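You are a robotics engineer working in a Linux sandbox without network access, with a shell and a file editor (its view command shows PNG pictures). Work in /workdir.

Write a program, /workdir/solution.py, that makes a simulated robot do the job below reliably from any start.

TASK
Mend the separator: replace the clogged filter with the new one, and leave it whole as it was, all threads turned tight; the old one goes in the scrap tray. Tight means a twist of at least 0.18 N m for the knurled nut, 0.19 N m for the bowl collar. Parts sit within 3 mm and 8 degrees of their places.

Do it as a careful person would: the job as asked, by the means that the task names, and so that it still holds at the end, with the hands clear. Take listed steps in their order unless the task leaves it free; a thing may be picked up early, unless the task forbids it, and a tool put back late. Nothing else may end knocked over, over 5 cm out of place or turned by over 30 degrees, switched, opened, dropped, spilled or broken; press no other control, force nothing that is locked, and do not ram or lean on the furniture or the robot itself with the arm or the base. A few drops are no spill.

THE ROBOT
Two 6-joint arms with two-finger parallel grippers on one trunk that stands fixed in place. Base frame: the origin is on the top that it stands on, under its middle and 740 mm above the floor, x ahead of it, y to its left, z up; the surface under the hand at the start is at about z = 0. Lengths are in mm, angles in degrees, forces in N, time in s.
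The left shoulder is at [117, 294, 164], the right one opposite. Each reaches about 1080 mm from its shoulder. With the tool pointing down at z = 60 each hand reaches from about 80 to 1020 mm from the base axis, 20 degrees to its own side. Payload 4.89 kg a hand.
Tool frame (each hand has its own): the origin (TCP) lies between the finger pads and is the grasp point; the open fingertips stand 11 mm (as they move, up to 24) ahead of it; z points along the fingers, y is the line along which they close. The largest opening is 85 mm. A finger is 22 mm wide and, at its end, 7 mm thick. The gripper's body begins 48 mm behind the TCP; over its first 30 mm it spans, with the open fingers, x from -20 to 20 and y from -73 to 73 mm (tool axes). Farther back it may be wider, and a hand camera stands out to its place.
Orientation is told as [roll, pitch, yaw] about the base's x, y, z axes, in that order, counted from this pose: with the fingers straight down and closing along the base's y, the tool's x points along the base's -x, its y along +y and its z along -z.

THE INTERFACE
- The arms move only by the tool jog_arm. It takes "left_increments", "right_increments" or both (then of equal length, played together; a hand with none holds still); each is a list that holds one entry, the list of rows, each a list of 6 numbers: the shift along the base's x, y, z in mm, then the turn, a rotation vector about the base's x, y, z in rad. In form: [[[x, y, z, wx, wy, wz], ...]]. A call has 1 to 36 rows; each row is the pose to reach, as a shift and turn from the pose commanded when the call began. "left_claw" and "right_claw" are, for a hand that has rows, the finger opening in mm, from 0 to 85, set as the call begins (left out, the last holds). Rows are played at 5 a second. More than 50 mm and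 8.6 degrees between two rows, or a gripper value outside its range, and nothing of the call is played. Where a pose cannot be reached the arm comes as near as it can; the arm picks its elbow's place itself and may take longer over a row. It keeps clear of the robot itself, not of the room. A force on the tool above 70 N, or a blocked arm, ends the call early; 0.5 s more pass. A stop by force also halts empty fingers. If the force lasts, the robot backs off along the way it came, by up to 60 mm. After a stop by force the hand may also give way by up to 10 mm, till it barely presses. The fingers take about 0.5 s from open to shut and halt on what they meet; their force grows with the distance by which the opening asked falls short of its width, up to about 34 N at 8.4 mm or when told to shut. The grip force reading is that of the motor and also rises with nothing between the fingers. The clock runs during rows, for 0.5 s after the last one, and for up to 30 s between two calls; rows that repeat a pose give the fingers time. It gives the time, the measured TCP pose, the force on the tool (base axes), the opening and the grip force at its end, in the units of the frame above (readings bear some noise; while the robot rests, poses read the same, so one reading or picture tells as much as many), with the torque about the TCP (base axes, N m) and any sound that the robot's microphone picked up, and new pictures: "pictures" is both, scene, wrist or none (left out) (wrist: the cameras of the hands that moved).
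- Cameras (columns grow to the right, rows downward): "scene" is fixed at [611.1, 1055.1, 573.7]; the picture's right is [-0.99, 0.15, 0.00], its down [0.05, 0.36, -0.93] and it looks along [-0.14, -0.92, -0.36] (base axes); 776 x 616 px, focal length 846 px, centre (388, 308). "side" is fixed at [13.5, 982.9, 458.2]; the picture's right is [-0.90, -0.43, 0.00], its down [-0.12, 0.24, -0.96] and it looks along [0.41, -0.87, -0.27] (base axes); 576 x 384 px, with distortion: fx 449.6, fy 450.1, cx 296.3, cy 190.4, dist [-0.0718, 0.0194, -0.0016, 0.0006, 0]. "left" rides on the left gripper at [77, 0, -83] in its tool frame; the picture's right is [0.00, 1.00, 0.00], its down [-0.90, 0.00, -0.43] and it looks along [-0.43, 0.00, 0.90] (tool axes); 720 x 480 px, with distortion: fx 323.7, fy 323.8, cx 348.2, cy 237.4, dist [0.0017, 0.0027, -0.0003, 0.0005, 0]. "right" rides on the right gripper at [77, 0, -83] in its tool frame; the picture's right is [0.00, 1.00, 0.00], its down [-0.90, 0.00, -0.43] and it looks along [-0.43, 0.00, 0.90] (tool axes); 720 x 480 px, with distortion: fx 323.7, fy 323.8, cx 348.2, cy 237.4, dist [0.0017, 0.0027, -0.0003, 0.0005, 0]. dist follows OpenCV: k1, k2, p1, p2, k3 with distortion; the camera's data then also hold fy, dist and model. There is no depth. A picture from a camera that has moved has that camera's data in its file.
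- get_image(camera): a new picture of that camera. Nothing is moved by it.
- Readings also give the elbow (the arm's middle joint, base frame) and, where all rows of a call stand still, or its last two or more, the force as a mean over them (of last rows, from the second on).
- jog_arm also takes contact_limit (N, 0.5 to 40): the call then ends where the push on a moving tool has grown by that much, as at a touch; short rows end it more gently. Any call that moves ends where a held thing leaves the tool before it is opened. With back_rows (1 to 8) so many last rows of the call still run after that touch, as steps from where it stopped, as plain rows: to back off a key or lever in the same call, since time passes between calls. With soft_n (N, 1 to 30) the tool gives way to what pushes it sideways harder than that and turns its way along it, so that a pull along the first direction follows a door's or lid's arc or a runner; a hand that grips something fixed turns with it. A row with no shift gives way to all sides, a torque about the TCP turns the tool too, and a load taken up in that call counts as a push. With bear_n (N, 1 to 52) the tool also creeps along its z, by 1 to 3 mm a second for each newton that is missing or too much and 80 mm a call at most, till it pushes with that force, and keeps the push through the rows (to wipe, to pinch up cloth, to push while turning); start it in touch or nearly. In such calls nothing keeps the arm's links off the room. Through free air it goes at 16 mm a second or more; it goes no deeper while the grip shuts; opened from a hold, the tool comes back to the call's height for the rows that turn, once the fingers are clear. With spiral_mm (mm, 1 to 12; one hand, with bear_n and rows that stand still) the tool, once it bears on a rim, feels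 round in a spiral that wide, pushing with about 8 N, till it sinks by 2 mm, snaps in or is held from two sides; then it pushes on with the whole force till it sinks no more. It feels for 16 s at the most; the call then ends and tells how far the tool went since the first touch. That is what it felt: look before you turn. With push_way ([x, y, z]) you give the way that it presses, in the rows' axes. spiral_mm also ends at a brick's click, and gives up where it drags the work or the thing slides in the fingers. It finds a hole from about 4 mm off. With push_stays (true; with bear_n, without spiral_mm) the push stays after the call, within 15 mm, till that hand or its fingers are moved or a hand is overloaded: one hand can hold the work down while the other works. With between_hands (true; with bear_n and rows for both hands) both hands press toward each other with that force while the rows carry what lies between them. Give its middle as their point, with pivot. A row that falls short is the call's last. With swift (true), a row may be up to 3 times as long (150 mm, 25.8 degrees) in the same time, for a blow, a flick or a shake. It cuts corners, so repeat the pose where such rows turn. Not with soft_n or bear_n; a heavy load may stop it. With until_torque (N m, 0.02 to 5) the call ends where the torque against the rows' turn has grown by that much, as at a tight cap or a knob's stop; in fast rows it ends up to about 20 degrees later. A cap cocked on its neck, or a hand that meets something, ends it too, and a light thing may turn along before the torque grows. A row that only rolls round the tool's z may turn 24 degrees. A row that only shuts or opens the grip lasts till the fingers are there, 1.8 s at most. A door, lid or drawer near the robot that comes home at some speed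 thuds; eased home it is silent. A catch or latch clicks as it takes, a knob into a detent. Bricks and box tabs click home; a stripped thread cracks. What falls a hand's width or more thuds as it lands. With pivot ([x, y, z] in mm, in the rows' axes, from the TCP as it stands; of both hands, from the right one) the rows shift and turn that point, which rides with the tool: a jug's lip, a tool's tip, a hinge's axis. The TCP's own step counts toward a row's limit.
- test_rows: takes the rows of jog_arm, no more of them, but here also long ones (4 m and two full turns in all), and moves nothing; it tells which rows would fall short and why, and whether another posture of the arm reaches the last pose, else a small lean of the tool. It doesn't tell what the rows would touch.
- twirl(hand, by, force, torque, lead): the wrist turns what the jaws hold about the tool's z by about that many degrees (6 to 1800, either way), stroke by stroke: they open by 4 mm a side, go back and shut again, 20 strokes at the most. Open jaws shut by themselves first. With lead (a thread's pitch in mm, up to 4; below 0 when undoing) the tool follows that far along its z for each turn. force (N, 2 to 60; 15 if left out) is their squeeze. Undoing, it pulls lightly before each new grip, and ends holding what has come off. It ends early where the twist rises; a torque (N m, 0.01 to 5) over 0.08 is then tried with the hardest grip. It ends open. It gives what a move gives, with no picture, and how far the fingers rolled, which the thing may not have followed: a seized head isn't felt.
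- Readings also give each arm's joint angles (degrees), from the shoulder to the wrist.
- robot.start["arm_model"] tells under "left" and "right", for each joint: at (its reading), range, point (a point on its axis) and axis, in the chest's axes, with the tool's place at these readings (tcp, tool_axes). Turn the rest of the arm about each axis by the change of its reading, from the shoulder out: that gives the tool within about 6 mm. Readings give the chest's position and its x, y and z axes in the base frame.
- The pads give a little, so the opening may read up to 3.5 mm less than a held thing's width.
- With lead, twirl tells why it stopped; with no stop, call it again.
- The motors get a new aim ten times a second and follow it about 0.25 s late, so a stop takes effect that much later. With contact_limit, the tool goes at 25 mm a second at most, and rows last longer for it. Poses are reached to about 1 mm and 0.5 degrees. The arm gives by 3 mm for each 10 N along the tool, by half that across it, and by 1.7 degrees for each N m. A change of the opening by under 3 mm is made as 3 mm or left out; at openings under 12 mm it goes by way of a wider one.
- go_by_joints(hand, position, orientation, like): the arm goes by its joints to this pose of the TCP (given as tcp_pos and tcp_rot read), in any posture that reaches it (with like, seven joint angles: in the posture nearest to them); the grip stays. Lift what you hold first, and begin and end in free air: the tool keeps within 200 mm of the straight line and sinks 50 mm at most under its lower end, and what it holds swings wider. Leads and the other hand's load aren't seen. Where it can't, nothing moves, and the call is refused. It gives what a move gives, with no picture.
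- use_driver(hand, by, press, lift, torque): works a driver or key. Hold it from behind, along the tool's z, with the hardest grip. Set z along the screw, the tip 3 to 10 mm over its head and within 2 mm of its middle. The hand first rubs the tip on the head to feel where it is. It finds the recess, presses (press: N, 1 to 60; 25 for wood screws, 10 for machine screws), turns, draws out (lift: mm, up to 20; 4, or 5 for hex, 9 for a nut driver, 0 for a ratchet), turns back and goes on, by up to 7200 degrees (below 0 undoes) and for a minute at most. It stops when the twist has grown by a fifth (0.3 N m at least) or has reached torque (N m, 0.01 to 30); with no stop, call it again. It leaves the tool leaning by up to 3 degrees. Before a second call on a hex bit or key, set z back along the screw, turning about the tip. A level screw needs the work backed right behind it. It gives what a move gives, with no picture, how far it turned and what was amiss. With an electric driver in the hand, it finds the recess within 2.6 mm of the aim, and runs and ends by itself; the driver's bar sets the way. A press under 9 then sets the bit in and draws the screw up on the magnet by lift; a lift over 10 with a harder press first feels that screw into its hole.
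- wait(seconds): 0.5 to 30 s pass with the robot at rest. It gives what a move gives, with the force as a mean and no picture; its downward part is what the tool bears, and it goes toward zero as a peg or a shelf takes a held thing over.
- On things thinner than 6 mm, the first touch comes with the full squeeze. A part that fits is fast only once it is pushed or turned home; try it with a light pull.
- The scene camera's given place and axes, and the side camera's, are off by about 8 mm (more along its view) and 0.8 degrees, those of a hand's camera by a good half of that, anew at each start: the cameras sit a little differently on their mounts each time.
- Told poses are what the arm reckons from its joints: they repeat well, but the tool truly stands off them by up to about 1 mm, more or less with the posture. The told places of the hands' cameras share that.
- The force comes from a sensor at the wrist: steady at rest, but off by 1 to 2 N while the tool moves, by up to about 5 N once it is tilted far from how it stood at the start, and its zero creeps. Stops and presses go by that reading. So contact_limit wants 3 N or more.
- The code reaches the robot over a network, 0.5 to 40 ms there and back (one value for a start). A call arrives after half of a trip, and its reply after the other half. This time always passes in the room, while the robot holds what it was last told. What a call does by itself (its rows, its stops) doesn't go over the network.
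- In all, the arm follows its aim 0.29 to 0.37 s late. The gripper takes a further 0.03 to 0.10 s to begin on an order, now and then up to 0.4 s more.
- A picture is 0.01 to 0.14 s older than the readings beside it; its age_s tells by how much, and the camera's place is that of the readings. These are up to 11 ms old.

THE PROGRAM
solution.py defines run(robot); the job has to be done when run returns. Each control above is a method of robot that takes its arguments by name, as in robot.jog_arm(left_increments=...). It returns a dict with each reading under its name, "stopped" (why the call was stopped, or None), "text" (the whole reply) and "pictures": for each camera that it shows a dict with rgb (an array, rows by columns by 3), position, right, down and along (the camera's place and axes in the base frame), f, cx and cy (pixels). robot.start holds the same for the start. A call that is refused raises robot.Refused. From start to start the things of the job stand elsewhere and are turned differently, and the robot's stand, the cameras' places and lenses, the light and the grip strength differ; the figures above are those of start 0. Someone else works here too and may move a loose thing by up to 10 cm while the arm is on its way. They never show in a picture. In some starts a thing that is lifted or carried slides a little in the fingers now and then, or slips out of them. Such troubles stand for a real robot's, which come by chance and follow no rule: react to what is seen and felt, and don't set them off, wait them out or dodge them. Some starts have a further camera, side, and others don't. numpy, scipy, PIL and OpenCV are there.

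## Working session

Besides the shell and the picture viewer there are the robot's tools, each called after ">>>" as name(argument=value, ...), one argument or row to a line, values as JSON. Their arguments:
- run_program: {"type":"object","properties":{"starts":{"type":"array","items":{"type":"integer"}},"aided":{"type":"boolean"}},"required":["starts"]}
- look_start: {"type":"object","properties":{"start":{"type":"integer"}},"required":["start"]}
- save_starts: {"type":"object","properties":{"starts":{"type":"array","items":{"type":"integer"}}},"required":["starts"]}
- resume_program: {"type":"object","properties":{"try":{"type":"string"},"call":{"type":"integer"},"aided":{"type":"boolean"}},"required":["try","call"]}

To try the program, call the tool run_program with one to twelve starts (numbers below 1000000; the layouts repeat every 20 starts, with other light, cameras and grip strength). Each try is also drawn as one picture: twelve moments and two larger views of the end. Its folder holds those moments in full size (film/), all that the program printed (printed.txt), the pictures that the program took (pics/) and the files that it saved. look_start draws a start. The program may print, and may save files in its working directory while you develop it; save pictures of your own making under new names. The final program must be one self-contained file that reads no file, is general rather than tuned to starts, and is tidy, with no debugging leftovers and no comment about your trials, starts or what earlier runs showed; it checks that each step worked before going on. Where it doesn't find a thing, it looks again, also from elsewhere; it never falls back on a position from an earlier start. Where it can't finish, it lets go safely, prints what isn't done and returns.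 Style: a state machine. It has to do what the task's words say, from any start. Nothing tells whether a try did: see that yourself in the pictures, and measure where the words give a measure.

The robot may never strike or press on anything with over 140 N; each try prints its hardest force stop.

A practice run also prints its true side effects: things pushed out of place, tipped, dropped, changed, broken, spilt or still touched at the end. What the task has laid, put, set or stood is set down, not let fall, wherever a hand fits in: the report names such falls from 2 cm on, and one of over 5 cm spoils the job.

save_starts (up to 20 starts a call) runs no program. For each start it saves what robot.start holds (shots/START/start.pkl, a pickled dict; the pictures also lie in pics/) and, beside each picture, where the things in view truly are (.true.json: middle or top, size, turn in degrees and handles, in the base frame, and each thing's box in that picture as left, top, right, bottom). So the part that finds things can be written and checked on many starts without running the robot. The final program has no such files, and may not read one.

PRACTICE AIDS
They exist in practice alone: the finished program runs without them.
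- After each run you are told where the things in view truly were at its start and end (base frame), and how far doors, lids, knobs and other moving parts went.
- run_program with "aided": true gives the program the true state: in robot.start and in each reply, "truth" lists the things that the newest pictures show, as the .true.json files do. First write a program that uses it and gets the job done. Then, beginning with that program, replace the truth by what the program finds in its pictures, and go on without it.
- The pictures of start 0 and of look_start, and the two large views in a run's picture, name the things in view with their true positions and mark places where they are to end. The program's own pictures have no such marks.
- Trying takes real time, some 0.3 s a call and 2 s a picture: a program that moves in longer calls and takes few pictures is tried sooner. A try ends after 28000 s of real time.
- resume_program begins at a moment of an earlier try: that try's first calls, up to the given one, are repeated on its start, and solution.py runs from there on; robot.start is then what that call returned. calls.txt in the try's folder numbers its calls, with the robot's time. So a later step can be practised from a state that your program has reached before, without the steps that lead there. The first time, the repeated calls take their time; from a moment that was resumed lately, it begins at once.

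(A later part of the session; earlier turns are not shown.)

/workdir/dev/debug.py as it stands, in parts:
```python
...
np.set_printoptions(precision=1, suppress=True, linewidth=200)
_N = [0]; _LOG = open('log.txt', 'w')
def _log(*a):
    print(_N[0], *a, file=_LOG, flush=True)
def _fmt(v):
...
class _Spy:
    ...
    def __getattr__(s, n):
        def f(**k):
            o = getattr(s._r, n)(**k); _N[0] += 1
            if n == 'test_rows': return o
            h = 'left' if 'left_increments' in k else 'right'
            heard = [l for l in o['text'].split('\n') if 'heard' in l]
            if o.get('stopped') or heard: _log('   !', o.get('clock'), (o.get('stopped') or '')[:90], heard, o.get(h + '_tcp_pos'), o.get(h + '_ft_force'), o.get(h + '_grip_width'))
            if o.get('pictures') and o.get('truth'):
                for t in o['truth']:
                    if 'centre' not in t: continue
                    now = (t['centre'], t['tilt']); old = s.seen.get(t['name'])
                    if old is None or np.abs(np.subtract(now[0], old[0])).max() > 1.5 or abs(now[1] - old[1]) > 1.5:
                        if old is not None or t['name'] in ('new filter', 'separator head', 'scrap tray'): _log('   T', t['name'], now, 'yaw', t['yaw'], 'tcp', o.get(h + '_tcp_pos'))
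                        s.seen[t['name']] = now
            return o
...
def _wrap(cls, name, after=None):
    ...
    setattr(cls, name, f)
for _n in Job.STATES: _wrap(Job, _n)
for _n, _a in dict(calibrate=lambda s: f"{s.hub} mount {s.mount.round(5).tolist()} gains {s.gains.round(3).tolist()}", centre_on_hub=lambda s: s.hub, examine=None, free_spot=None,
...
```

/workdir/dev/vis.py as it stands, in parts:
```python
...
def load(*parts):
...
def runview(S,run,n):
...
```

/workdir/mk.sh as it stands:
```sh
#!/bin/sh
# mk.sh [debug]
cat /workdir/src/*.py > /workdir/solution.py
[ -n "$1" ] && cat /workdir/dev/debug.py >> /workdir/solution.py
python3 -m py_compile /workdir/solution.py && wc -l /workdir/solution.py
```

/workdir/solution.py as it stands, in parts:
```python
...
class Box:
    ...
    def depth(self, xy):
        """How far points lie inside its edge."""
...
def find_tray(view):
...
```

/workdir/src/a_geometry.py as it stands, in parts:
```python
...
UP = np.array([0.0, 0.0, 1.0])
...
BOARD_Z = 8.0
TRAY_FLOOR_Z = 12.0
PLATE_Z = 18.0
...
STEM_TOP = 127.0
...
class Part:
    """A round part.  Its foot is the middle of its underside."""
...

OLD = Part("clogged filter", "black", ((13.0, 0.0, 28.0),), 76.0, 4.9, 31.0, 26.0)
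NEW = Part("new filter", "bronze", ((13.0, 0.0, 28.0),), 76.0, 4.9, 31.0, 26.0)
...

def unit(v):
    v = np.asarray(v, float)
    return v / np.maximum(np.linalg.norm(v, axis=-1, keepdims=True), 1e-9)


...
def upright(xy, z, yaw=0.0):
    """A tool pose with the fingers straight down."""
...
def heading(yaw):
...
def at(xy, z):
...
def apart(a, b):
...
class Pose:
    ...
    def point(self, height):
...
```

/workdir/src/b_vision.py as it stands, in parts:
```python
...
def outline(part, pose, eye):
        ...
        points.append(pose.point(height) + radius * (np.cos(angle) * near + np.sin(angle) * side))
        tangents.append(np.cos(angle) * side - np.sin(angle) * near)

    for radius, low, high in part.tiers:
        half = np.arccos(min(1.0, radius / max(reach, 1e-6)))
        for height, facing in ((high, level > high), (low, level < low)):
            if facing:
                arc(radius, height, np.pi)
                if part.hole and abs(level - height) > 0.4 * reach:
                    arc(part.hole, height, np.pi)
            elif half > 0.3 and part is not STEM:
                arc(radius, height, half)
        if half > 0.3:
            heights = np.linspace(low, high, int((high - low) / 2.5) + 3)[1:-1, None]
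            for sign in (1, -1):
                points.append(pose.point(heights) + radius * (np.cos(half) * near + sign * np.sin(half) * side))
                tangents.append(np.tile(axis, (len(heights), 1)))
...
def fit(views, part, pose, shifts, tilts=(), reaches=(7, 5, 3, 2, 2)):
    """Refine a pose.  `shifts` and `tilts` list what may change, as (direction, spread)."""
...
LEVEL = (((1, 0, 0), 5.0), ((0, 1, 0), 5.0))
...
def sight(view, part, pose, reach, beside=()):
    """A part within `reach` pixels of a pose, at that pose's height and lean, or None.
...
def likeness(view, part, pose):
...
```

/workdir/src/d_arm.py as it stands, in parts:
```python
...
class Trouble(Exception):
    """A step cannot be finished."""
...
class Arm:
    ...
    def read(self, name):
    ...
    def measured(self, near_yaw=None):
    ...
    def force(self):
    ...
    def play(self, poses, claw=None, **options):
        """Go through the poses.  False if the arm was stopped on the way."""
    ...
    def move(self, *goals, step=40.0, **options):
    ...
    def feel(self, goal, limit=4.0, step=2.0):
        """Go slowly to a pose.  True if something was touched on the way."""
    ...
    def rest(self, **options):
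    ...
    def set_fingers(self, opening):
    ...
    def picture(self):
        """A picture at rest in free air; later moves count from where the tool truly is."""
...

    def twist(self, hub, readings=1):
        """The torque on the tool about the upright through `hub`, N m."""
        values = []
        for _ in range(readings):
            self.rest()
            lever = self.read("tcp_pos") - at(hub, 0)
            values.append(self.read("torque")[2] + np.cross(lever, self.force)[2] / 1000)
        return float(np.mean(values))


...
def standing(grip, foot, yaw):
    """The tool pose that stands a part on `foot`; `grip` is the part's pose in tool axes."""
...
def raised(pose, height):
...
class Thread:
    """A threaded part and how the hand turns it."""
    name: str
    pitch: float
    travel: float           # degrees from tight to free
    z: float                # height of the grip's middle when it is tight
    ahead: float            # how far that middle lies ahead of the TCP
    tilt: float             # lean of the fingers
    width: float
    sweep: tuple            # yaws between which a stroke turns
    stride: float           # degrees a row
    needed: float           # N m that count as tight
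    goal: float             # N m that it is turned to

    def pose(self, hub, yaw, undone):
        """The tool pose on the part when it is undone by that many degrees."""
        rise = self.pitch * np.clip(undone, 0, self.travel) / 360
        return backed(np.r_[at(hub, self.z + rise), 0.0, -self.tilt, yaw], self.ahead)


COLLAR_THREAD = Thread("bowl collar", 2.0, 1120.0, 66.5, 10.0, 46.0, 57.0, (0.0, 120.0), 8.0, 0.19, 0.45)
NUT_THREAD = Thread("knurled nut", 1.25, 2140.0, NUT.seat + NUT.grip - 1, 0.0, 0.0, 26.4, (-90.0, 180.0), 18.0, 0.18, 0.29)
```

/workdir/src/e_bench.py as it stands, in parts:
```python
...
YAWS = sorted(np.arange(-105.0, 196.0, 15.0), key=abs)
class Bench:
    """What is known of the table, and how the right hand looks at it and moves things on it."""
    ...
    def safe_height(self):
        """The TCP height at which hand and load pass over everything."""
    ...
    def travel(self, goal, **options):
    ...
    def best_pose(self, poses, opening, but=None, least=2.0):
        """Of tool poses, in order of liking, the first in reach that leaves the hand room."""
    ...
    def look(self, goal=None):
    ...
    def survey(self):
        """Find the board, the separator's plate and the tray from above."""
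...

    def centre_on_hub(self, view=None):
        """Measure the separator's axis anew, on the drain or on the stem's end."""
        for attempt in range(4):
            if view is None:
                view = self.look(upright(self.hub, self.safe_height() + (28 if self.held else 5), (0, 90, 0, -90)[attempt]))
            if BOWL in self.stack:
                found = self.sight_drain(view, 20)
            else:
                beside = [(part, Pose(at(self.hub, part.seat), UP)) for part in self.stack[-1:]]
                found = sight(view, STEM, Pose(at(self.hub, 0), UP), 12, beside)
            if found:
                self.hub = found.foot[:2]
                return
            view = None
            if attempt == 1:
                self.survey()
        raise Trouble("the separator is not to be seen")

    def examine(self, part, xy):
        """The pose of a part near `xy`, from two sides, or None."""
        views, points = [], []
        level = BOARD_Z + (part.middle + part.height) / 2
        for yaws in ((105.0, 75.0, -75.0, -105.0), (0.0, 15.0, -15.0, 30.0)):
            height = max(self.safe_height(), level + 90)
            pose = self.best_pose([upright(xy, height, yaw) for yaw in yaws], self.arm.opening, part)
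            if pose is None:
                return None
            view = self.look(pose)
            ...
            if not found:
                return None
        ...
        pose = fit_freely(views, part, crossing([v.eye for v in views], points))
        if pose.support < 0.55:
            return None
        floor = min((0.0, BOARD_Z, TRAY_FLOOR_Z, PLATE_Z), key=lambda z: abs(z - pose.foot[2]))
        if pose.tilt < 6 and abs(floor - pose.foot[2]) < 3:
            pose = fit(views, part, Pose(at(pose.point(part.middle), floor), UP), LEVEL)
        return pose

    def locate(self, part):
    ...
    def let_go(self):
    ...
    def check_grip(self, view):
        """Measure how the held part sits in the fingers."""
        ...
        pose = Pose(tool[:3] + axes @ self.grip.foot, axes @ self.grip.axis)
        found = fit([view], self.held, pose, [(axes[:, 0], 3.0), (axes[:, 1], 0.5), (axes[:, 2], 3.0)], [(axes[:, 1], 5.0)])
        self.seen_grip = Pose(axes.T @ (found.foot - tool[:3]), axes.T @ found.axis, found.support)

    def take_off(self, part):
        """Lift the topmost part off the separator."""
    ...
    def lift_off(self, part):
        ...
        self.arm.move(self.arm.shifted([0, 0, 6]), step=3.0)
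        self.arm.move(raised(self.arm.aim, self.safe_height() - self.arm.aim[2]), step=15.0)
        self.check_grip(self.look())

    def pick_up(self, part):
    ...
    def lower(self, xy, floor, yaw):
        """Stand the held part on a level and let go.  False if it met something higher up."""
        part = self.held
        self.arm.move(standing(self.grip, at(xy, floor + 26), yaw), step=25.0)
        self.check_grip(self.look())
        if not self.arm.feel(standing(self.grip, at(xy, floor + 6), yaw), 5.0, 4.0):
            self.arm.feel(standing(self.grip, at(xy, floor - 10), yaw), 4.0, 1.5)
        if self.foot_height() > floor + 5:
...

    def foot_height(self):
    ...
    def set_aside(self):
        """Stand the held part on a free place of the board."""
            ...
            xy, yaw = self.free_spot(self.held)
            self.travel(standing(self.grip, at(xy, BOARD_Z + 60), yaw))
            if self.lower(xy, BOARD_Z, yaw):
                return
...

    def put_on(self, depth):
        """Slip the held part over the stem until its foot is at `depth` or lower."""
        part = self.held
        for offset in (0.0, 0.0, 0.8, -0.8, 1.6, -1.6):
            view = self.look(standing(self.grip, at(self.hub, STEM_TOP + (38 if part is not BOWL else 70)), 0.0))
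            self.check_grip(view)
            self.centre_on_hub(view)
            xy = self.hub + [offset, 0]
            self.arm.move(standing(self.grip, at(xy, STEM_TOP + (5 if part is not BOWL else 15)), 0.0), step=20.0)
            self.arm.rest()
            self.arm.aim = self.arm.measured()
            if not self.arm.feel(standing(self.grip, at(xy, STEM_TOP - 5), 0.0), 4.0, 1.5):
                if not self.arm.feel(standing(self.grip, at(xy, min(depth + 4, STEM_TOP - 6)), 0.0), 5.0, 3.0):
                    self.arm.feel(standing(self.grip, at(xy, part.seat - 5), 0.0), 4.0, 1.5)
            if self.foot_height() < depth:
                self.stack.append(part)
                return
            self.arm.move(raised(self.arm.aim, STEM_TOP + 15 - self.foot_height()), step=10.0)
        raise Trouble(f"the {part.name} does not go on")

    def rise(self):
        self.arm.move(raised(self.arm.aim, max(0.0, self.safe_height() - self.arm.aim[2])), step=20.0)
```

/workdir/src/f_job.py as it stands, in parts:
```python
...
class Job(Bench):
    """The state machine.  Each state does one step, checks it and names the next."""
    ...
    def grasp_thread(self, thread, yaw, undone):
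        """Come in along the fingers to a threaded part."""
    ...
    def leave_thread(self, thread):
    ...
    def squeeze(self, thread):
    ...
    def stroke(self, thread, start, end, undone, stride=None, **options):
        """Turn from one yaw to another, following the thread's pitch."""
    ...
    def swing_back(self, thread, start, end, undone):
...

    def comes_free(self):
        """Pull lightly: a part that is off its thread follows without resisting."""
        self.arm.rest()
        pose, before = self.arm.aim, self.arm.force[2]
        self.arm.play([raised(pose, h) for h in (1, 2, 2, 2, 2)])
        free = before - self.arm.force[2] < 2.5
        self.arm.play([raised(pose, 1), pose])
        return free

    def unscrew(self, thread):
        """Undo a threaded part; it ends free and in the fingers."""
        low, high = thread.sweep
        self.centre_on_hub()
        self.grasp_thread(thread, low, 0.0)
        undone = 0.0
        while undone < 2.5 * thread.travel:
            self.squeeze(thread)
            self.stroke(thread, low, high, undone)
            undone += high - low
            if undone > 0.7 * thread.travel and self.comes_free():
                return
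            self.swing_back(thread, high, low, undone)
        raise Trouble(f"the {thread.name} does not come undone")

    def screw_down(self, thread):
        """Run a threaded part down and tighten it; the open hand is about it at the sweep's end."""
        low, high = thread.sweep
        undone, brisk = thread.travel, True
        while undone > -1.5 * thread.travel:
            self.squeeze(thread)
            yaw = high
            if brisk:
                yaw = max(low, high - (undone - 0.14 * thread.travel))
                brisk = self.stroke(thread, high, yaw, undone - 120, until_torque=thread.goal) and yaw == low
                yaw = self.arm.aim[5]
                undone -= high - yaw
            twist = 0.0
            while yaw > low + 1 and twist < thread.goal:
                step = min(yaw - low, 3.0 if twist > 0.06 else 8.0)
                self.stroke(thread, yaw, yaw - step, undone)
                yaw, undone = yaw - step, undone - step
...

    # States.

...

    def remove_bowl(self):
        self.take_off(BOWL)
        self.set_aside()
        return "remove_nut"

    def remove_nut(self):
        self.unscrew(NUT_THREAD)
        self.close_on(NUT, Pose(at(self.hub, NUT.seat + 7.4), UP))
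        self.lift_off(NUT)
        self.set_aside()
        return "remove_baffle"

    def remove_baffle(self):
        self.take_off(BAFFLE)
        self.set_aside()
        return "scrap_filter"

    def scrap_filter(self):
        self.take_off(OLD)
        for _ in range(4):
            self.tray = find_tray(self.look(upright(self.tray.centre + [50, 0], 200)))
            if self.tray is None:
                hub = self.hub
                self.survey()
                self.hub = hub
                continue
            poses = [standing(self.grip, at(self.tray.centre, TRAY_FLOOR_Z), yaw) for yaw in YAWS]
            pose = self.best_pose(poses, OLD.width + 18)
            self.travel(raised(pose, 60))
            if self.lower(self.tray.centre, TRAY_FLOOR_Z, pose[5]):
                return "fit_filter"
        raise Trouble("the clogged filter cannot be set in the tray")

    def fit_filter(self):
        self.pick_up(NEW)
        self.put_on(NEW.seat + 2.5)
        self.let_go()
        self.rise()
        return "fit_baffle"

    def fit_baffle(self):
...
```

View /workdir/v.png

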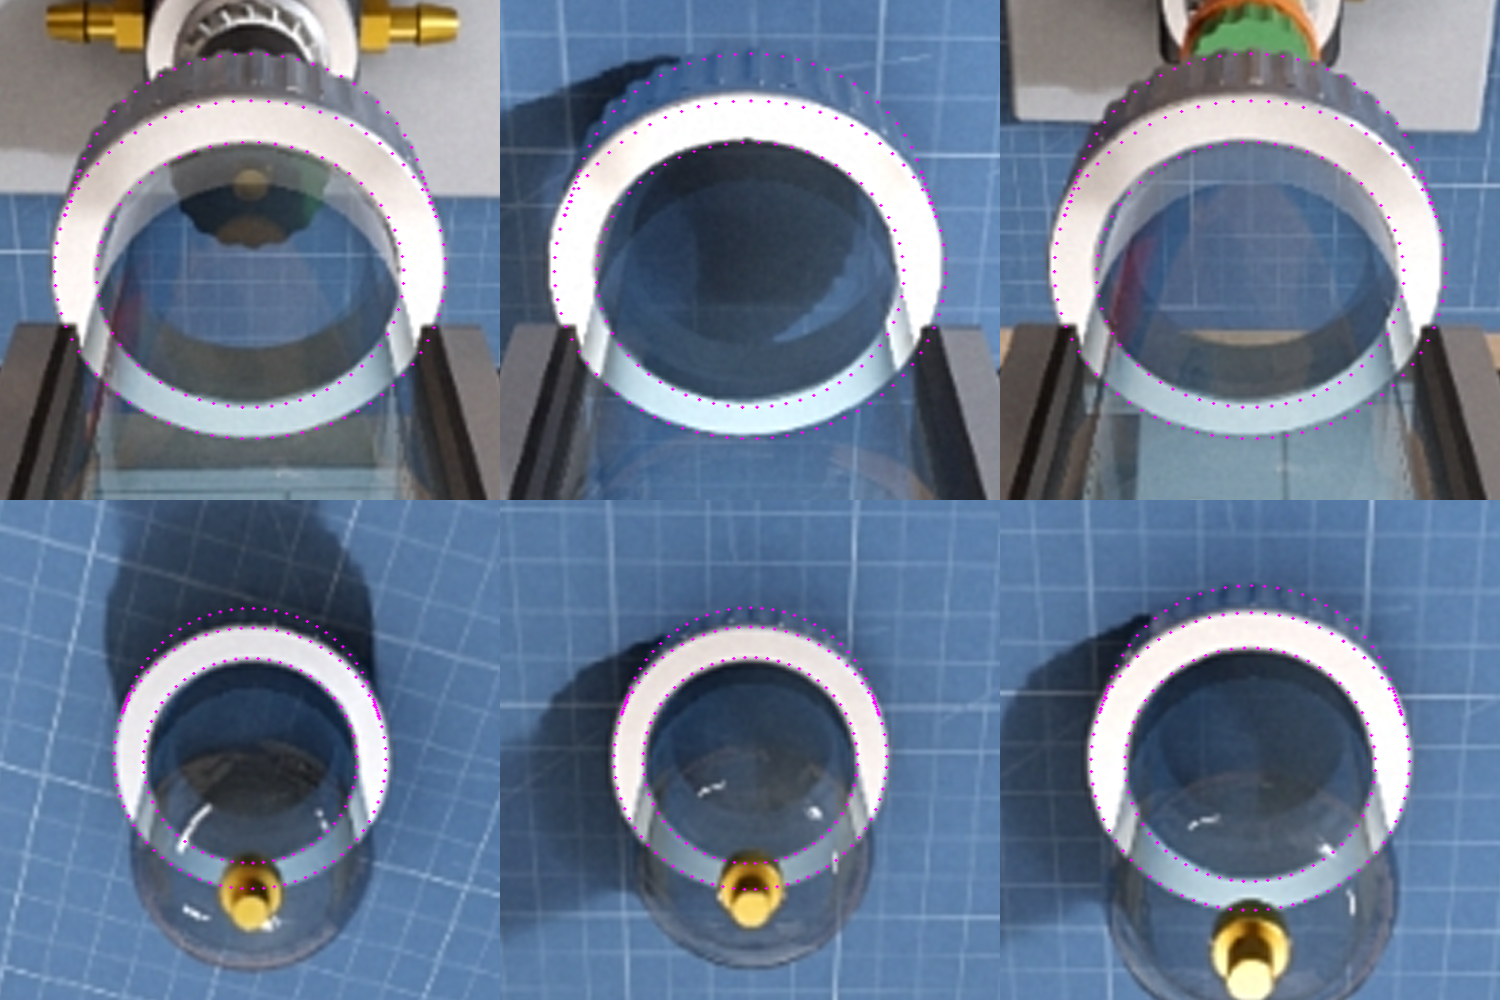

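```bash
cd /workdir && python3 - <<'EOF'
def sub(f,pairs):
    s=open(f).read()
    for a,b in pairs:
        assert s.count(a)==1,(f,a,s.count(a))
        s=s.replace(a,b)
    open(f,'w').write(s)
a=open('src/a_geometry.py').read()
i=a.index('OLD = Part'); j=a.index('def unit')
a=a[:i]+'''OLD = Part("clogged filter", "black", ((12.9, 1.0, 28.0),), 76.0, 4.3, 31.0, 26.0)
NEW = Part("new filter", "bronze", ((12.9, 1.0, 28.0),), 76.0, 4.3, 31.0, 26.0)
BAFFLE = Part("baffle disc", "orange", ((15.4, 1.0, 9.0),), 104.0, 4.4, 25.0, 31.0)
NUT = Part("knurled nut", "green", ((13.2, 0.7, 12.3),), 113.0, 4.2, 25.0, 26.6)
# Of the clear bowl the camera sees the brass drain, and the collar that hangs on its flange.
BOWL = Part("bowl", "brass", ((4.9, 78.5, 84.0), (2.9, 84.0, 91.0)), 62.0, 0.0, 56.0, 42.0)
HUNG_BOWL = Part("bowl", "brass", ((28.2, -10.0, 8.5), *BOWL.tiers), hole=21.8)
STEM = Part("stem", "brass", ((3.8, 119.0, 125.4), (3.05, 125.4, STEM_TOP)))


'''+a[j:]
open('src/a_geometry.py','w').write(a)
sub('src/b_vision.py',[('if part.hole and abs','if 0 < part.hole < radius and abs')])
sub('src/d_arm.py',[
('''    def twist(self, hub, readings=1):
        """The torque on the tool about the upright through `hub`, N m."""
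        values = []
        for _ in range(readings):
            self.rest()
            lever = self.read("tcp_pos") - at(hub, 0)
            values.append(self.read("torque")[2] + np.cross(lever, self.force)[2] / 1000)
        return float(np.mean(values))
''','''    def twist_at(self, pose, hub):
        """Step to a pose and read the torque on the tool about the upright through `hub`, N m."""
        self.play([pose] * 3)
        lever = self.read("tcp_pos") - at(hub, 0)
        return float(self.read("torque")[2] + np.cross(lever, self.force)[2] / 1000)
'''),
('''    goal: float             # N m that it is turned to
''','''    goal: float             # N m that it is turned to
    watch: float            # N m that end a brisk stroke
    creep: float            # degrees short of its seat from which it is turned step by step
'''),
('0.19, 0.45)','0.19, 0.45, 0.55, 150.0)'),
('NUT.seat + NUT.grip - 1, 0.0, 0.0, 26.4, (-90.0, 180.0), 18.0, 0.18, 0.29)','137.0, 0.0, 0.0, 26.4, (-90.0, 180.0), 15.0, 0.18, 0.29, 0.1, -9e3)'),
])
sub('src/e_bench.py',[
('''                view = self.look(upright(self.hub, self.safe_height() + (28 if self.held else 5), (0, 90, 0, -90)[attempt]))
''','''                view = self.peek((0, 90, 0, -90)[attempt])
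'''),
('''                self.hub = found.foot[:2]
                return
''','''                self.hub = found.foot[:2]
                return view
'''),
('''    def centre_on_hub(self, view=None):
        """Measure the separator's axis anew, on the drain or on the stem's end."""
        for attempt in range(4):
            if view is None:
                view = self.peek((0, 90, 0, -90)[attempt])
''','''    def centre_on_hub(self):
        """Measure the separator's axis anew, on the drain or on the stem's end.  Gives the picture."""
        for attempt, yaw in enumerate((0, 90, 0, -90)):
            aside = 0.0 if self.held is None else 40.0 if self.held is BOWL else 18.0
            view = self.look(upright(self.hub + aside * heading(yaw), self.safe_height() + 3, yaw))
'''),
('''            view = None
            if attempt == 1:''','''            if attempt == 1:'''),
('''        if pose.support < 0.55:
            return None
        floor = min((0.0, BOARD_Z, TRAY_FLOOR_Z, PLATE_Z), key=lambda z: abs(z - pose.foot[2]))
        if pose.tilt < 6 and abs(floor - pose.foot[2]) < 3:
            pose = fit(views, part, Pose(at(pose.point(part.middle), floor), UP), LEVEL)
        return pose
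''','''        middle = pose.point(part.middle)
        level = fit(views, part, Pose(at(middle, self.floor_at(middle)), UP), LEVEL)
        pose = level if level.support > pose.support - 0.12 else pose
        return pose if pose.support > 0.5 else None

    def floor_at(self, xy):
        for box, z in ((self.tray, TRAY_FLOOR_Z), (self.plate, PLATE_Z), (self.board, BOARD_Z)):
            if box.depth(xy) > 0:
                return z
        return 0.0

    def on_stem(self, view, part):
        """The pose of a part that a picture shows on the stem, or None."""
        poses = [Pose(at(self.hub, z), UP) for z in np.arange(part.seat - 2, STEM_TOP + 1, 1.5)]
        pose = max(poses, key=lambda p: likeness(view, part, p))
        pose = fit([view], part, pose, (((1, 0, 0), 0.2), ((0, 1, 0), 0.5), ((0, 0, 1), 3.0)), reaches=(4, 3, 2, 2))
        return pose if pose.support > 0.45 and likeness(view, part, pose) > 0.3 else None
'''),
('''        found = fit([view], self.held, pose, [(axes[:, 0], 3.0), (axes[:, 1], 0.5), (axes[:, 2], 3.0)], [(axes[:, 1], 5.0)])
        self.seen_grip = Pose(axes.T @ (found.foot - tool[:3]), axes.T @ found.axis, found.support)
''','''        shape = HUNG_BOWL if self.held is BOWL else self.held
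        shifts, tilts = [(axes[:, 0], 3.0), (axes[:, 1], 0.5), (axes[:, 2], 3.0)], [(axes[:, 1], 6.0)]
        found = max((fit([view], shape, Pose(pose.foot + way * axes[:, 0], pose.axis), shifts, tilts)
                     for way in (0, -3, 3, -6, 6)), key=lambda p: p.support)
        seen = self.seen_grip = Pose(axes.T @ (found.foot - tool[:3]), axes.T @ found.axis, found.support)
        if np.linalg.norm(seen.foot - self.grip.foot) > 2.5 or np.linalg.norm(seen.axis - self.grip.axis) > 0.06:
            self.grip = seen
'''),
('''        self.arm.move(raised(self.arm.aim, self.safe_height() - self.arm.aim[2]), step=15.0)
        self.check_grip(self.look())
''','''        self.rise()
        self.check_grip(self.look())
'''),
('''        self.arm.move(standing(self.grip, at(xy, floor + 26), yaw), step=25.0)
        self.check_grip(self.look())
        if not self.arm.feel(standing(self.grip, at(xy, floor + 6), yaw), 5.0, 4.0):
''','''        self.check_grip(self.look(standing(self.grip, at(xy, floor + 26), yaw)))
        if not self.arm.feel(standing(self.grip, at(xy, floor + 6), yaw), 5.0, 4.0):
'''),
('''            self.travel(standing(self.grip, at(xy, BOARD_Z + 60), yaw))
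''',''),
])
e=open('src/e_bench.py').read()
i=e.index('    def put_on('); j=e.index('    def rise(')
e=e[:i]+'''    def put_on(self, depth):
        """Slip the held part over the stem until its foot is at `depth` or lower."""
        part = self.held
        for offset in (0.0, 0.0, 0.8, -0.8, 1.6, -1.6):
            self.check_grip(self.centre_on_hub())
            xy = self.hub + [offset, 0]
            self.arm.move(standing(self.grip, at(xy, STEM_TOP + (6 if part is not BOWL else 16)), 0.0), step=15.0)
            self.arm.rest()
            self.arm.aim = self.arm.measured()
            self.arm.move(standing(self.grip, at(xy, STEM_TOP + (3 if part is not BOWL else 13)), 0.0))
            if self.sink(part.seat - 4, depth):
                self.stack.append(part)
                return
            self.rise()
        raise Trouble(f"the {part.name} does not go on")

    def sink(self, deepest, enough):
        """Feel straight down, again after each touch that lets it on.  True if the foot got low enough."""
        for _ in range(6):
            before = self.foot_height()
            self.arm.feel(raised(self.arm.aim, deepest - before), 5.0, 2.0)
            if self.foot_height() < enough or before - self.foot_height() < 0.7:
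                break
        return self.foot_height() < enough

    def fetch(self, part):
        """Get a part into the hand from wherever it is."""
        if self.held is not part:
            (self.take_off if part in self.stack else self.pick_up)(part)

    def account_for(self, part):
        """After a part has slipped from the fingers: has it come down on the stem?"""
        self.arm.set_fingers(part.width + 18)
        self.held = self.grip = None
        self.loose[part] = Pose(at(self.arm.aim, BOARD_Z), UP)
        self.rise()
        self.arm.robot.wait(seconds=1.0)
        if apart(self.arm.aim, self.hub) < 30:
            view = self.look(upright(self.hub, 190))
            if self.on_stem(view, part):
                self.stack.append(part)
                del self.loose[part]

'''+e[j:]
open('src/e_bench.py','w').write(e)
f=open('src/f_job.py').read()
i=f.index('    def comes_free('); j=f.index('    # States.')
f=f[:i]+'''    def comes_free(self):
        """Pull lightly: a part that is off its thread follows without resisting."""
        self.arm.rest()
        pose, before, low = self.arm.aim, self.arm.force[2], self.arm.measured()[2]
        self.arm.play([raised(pose, h) for h in (1, 2, 2, 2, 2)])
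        self.pull = before - self.arm.force[2], self.arm.measured()[2] - low
        self.arm.play([raised(pose, 1), pose])
        return self.pull[0] < 2.5

    def unscrew(self, thread):
        """Undo a threaded part; it ends free and in the fingers."""
        low, high = thread.sweep
        self.centre_on_hub()
        self.grasp_thread(thread, low, 0.0)
        undone = 0.0
        while undone < 2.5 * thread.travel:
            self.squeeze(thread)
            self.stroke(thread, low, high, undone)
            undone += high - low
            if undone > 0.8 * thread.travel and self.comes_free():
                return
            self.swing_back(thread, high, low, undone)
        raise Trouble(f"the {thread.name} does not come undone")

    def screw_down(self, thread, undone):
        """Run a threaded part down and tighten it; the open hand is about it."""
        low, high = thread.sweep
        yaws = np.arange(low, high + 1, 12.0) if thread.tilt else [self.arm.aim[5]]
        slack = []
        for yaw in yaws:
            self.arm.move(thread.pose(self.hub, yaw, undone))
            slack.append(self.arm.twist_at(self.arm.aim, self.hub))
        self.swing_back(thread, yaws[-1], high, undone)
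        brisk, peak, strained = True, 0.0, 0.0
        while undone > -1.5 * thread.travel:
            self.squeeze(thread)
            yaw = high
            if brisk and undone > thread.creep + 10:
                end = max(low, high - (undone - thread.creep))
                brisk = self.stroke(thread, high, end, undone - 120, until_torque=thread.watch)
                yaw = self.arm.aim[5]
                undone -= high - yaw
            twist = 0.0
            while yaw > low + 1 and peak < thread.goal:
                step = min(yaw - low, 4.0 if twist > 0.08 or not brisk else 8.0)
                yaw, undone = yaw - step, undone - step
                loaded = self.arm.twist_at(thread.pose(self.hub, yaw, undone), self.hub)
                twist = loaded - np.interp(yaw, yaws, slack)
                peak = max(peak, twist)
                strained += step * (twist > 0.1)
                self.log_twist(yaw, undone, twist)
                if strained > 45 and peak > thread.needed * 1.25:
                    return undone
            if peak >= thread.goal:
                self.arm.set_fingers(thread.width + 12)
                peak = loaded - self.arm.twist_at(self.arm.aim, self.hub)
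                self.log_twist(yaw, 9999, peak)
                if peak > (thread.needed + thread.goal) / 2:
                    return undone
            self.swing_back(thread, yaw, high, undone)
        raise Trouble(f"the {thread.name} does not get tight")

    def log_twist(self, *a):
        pass

'''+f[j:]
i=f.index('    def remove_bowl(')
f=f[:i]+'''    def remove_bowl(self):
        if BOWL in self.stack:
            self.take_off(BOWL)
            self.set_aside()
        return "remove_nut"

    def remove_nut(self):
        if NUT in self.stack:
            self.unscrew(NUT_THREAD)
            self.close_on(NUT, Pose(at(self.hub, NUT.seat + 7.4), UP))
            self.lift_off(NUT)
            self.set_aside()
        return "remove_baffle"

    def remove_baffle(self):
        if BAFFLE in self.stack:
            self.take_off(BAFFLE)
            self.set_aside()
        return "scrap_filter"

    def scrap_filter(self):
        self.fetch(OLD)
        for _ in range(4):
            tray = find_tray(self.look(upright(self.tray.centre + [50, 0], 200)))
            if tray is None:
                hub = self.hub
                self.survey()
                self.hub = hub
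                continue
            self.tray = tray
            poses = [standing(self.grip, at(self.tray.centre, TRAY_FLOOR_Z), yaw) for yaw in YAWS]
            pose = self.best_pose(poses, OLD.width + 18)
            if self.lower(self.tray.centre, TRAY_FLOOR_Z, pose[5]):
                return "fit_filter"
        raise Trouble("the clogged filter cannot be set in the tray")

    def fit_part(self, part, depth):
        if part not in self.stack:
            self.fetch(part)
            self.put_on(depth)
            self.let_go()
            self.rise()
        if part is not BOWL:
            self.on_stem(self.centre_on_hub(), part)

    def fit_filter(self):
        self.fit_part(NEW, NEW.seat + 2)
        return "fit_baffle"

    def fit_baffle(self):
        self.fit_part(BAFFLE, BAFFLE.seat + 2)
        return "fit_nut"

    def fit_nut(self):
        self.fit_part(NUT, STEM_TOP - 4)
        self.grasp_thread(NUT_THREAD, 0.0, NUT_THREAD.travel)
        self.screw_down(NUT_THREAD, NUT_THREAD.travel)
        self.leave_thread(NUT_THREAD)
        self.on_stem(self.centre_on_hub(), NUT)
        return "fit_bowl"

    def fit_bowl(self):
        self.fit_part(BOWL, BOWL.seat + 2)
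        return "tighten_collar"

    def tighten_collar(self):
        self.centre_on_hub()
        self.grasp_thread(COLLAR_THREAD, COLLAR_THREAD.sweep[0], COLLAR_THREAD.travel)
        self.screw_down(COLLAR_THREAD, COLLAR_THREAD.travel)
        self.leave_thread(COLLAR_THREAD)
        return "inspect"

    def inspect(self):
        self.look(upright(self.hub, 280))
        return "done"

    def run(self):
        state, drops = self.STATES[0], 0
        while state != "done":
            try:
                try:
                    state = getattr(self, state)()
                except Dropped:
                    drops += 1
                    self.account_for(self.held)
                    if drops > 8:
                        raise Trouble("things keep slipping from the fingers")
            except Trouble as trouble:
                print(f"Not done: {', '.join(self.STATES[self.STATES.index(state):])} ({trouble!r})")
                self.rise_after()
                return

    def rise_after(self):
        self.arm.holding = False
        self.arm.move(raised(self.arm.aim, 100))
        self.look()


def run(robot):
    Job(robot).run()
'''
open('src/f_job.py','w').write(f)
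d=open('dev/debug.py').read()
i=d.index('for _n in Job.STATES: _wrap')
d=d[:i]+'''EXPERIMENT = True
def _yaw(self, name):
    o = self.arm.robot.get_image(camera='scene')
    return {t['name'][:9]: t['yaw'] for t in o.get('truth', []) if t['name'] in (name, 'separator head')}
def _break(self, th, y0):
    base = self.arm.twist_at(self.arm.aim, self.hub); self.squeeze(th)
    _log('   X break', th.name, [round(base - self.arm.twist_at(th.pose(self.hub, y0 + k, 0), self.hub), 2) for k in np.arange(1.5, 16, 1.5)], _yaw(self, th.name))
_unscrew = Job.unscrew
def _exp(self, th):
    if EXPERIMENT and th.name not in self.__dict__.setdefault('_did', []):
        self._did.append(th.name)
        self.centre_on_hub()
        if th is NUT_THREAD:
            for yaw in (180, 90, -90):
                v = self.look(upright(self.hub, 164, yaw)); a = sight(v, STEM, Pose(at(self.hub, 0), UP), 8); b = sight(v, NUT, Pose(at(self.hub, 113), UP), 8)
                _log('   X stem', yaw, a and a.foot[:2] - self.hub, b and b.foot[:2] - self.hub)
        y0 = 40.0; self.grasp_thread(th, y0, 0.0)
        _log('   X first', _yaw(self, th.name)); _break(self, th, y0)
        self.stroke(th, y0 + 15, y0 + 60, 15); self.swing_back(th, y0 + 60, 0.0, 60)
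        self.screw_down(th, 60.0); self.swing_back(th, self.arm.aim[5], y0, 0)
        _log('   X again', _yaw(self, th.name)); _break(self, th, y0); self.leave_thread(th)
    return _unscrew(self, th)
Job.unscrew = _exp
_TW = []
Job.log_twist = lambda s, yaw, u, t: _TW.append(f"{u:.0f}:{t:.2f}")
def _tw(s):
    r = ' '.join(_TW[-16:]); n = len(_TW); _TW.clear(); return f"n{n} {r}"
for _n in Job.STATES: _wrap(Job, _n)
for _n, _a in dict(calibrate=lambda s: f"{s.hub} mount {s.mount.round(5).tolist()} gains {s.gains.round(3).tolist()}", centre_on_hub=lambda s: s.hub, examine=None, free_spot=None,
                   close_on=lambda s: f"w{s.arm.opening} {_fmt(s.grip)}", check_grip=lambda s: _fmt(s.seen_grip), lower=None, put_on=lambda s: s.foot_height(), sink=lambda s: s.foot_height(),
                   comes_free=lambda s: _fmt(s.pull), screw_down=_tw, on_stem=None, account_for=None).items():
    if hasattr(Job, _n): _wrap(Job, _n, _a)
_run = run
def run(robot):
    _run(_Spy(robot))
'''
d=d.replace("_N = [0]; _LOG","_N = [0, 0]; _LOG").replace("print(_N[0], *a,","print(f'{_N[0]}/{_N[1]}', *a,").replace("            if n == 'test_rows': return o\n","            if n == 'test_rows': return o\n            _N[1] += 'right' in (o.get('pictures') or {})\n")
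d=d.replace("(o.get('stopped') or '')[:90]","(o.get('stopped') or '').replace('(right hand): ', '').replace('the force on the tool changed by as much as was asked', 'touch')[:(25 if 'as was asked' in (o.get('stopped') or '') else 150)]")
open('dev/debug.py','w').write(d)
EOF
./mk.sh d; python3 -m pyflakes solution.py 2>/dev/null | head; cd dev; cat > t2.py <<'EOF'
from vis import *
S=load(); np.set_printoptions(precision=2,suppress=True,linewidth=170)
R=lambda n:runview(S,'015_start0',n)
B=S.Bench.__new__(S.Bench); B.hub=np.array([290.1,145.2])
for n,p in ((12,S.NUT),(15,S.BAFFLE),(18,S.OLD),(36,S.NEW),(43,S.BAFFLE),(15,S.NUT),(18,S.BAFFLE),(26,S.OLD),(26,S.NEW),(36,S.BAFFLE)):
    print(n,p.name,B.on_stem(R(n),p))
for n,p,z in ((10,S.HUNG_BOWL,56),(11,S.HUNG_BOWL,56),(47,S.HUNG_BOWL,56),(48,S.HUNG_BOWL,56),(13,S.NUT,24.4),(14,S.NUT,24.4),(16,S.BAFFLE,24.6),(17,S.BAFFLE,24.6),(19,S.OLD,31),(21,S.OLD,31),(25,S.NEW,31.3),(26,S.NEW,31.3)):
    v=R(n); A=v.tool_axes
    f=S.fit([v],p,S.Pose(v.tcp+z*A[:,2],-A[:,2]),[(A[:,0],3.),(A[:,1],.5),(A[:,2],3.)],[(A[:,1],6.)])
    print(n,p.name,A.T@(f.foot-v.tcp)-[0,0,z],(A.T@f.axis)[0]*57.3,f.support)
for n,ps in ((12,[S.NUT]),(15,[S.BAFFLE]),(18,[S.OLD]),(26,[]),(36,[S.NEW]),(43,[S.BAFFLE])):
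    print(S.sight(R(n),S.STEM,S.Pose(S.at(B.hub+[1.5,-2],0),S.UP),12,[(p,S.Pose(S.at(B.hub+[1.5,-2],p.seat),S.UP)) for p in ps]))
EOF
python3 t2.py
```

```text
1311 /workdir/solution.py
12 knurled nut Pose(foot=array([290.09, 145.33, 113.14]), axis=array([0., 0., 1.]), support=0.9533683657646179)
15 baffle disc Pose(foot=array([290.  , 145.19, 103.24]), axis=array([0., 0., 1.]), support=0.8971654772758484)
18 clogged filter Pose(foot=array([290.13, 145.38,  74.88]), axis=array([0., 0., 1.]), support=0.8277884721755981)
36 new filter Pose(foot=array([290.1 , 145.78,  74.82]), axis=array([0., 0., 1.]), support=0.8982548117637634)
43 baffle disc Pose(foot=array([290.03, 145.77, 103.06]), axis=array([0., 0., 1.]), support=0.8457789421081543)
15 knurled nut None
18 baffle disc None
26 clogged filter None
26 new filter None
36 baffle disc None
10 bowl [-0.2  -0.28  0.45] 0.459058328287834 0.943504273891449
11 bowl [-0.16 -0.29  0.38] 0.40831009899967335 0.8791895508766174
47 bowl [ 0.37 -0.51  0.45] 0.35692036728271276 0.8524590134620667
48 bowl [ 0.22 -0.43  0.64] 0.332204890967558 0.9225325584411621
13 knurled nut [ 0.19 -0.08  0.58] -0.4506797294601516 0.8401968479156494
14 knurled nut [ 0.01 -0.2   0.77] 0.5773163935257001 0.6351081728935242
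16 baffle disc [-1.23 -0.1   2.3 ] 1.4065601459892163 0.7645760178565979
17 baffle disc [-0.37 -0.05  1.12] -0.49788240140484347 0.8298825621604919
19 clogged filter [-1.14 -0.14  1.08] 0.3547828770923499 0.5990017652511597
21 clogged filter [-1.45 -0.15  0.98] 1.4854630524044203 0.42971548438072205
25 new filter [ 0.24 -0.13  0.88] -1.447114766671979 0.8094689249992371
26 new filter [-0.12 -0.12  0.94] 0.05327491087912226 0.8156951069831848
Pose(foot=array([290.42, 145.24,   0.  ]), axis=array([0., 0., 1.]), support=0.9347826242446899)
Pose(foot=array([290.18, 145.04,   0.  ]), axis=array([0., 0., 1.]), support=0.8913043737411499)
Pose(foot=array([290.05, 145.33,   0.  ]), axis=array([0., 0., 1.]), support=0.95652174949646)
Pose(foot=array([290.15, 145.12,   0.  ]), axis=array([0., 0., 1.]), support=0.9599999785423279)
Pose(foot=array([289.96, 145.17,   0.  ]), axis=array([0., 0., 1.]), support=0.9322624802589417)
Pose(foot=array([290.05, 145.35,   0.  ]), axis=array([0., 0., 1.]), support=0.8600000143051147)
```

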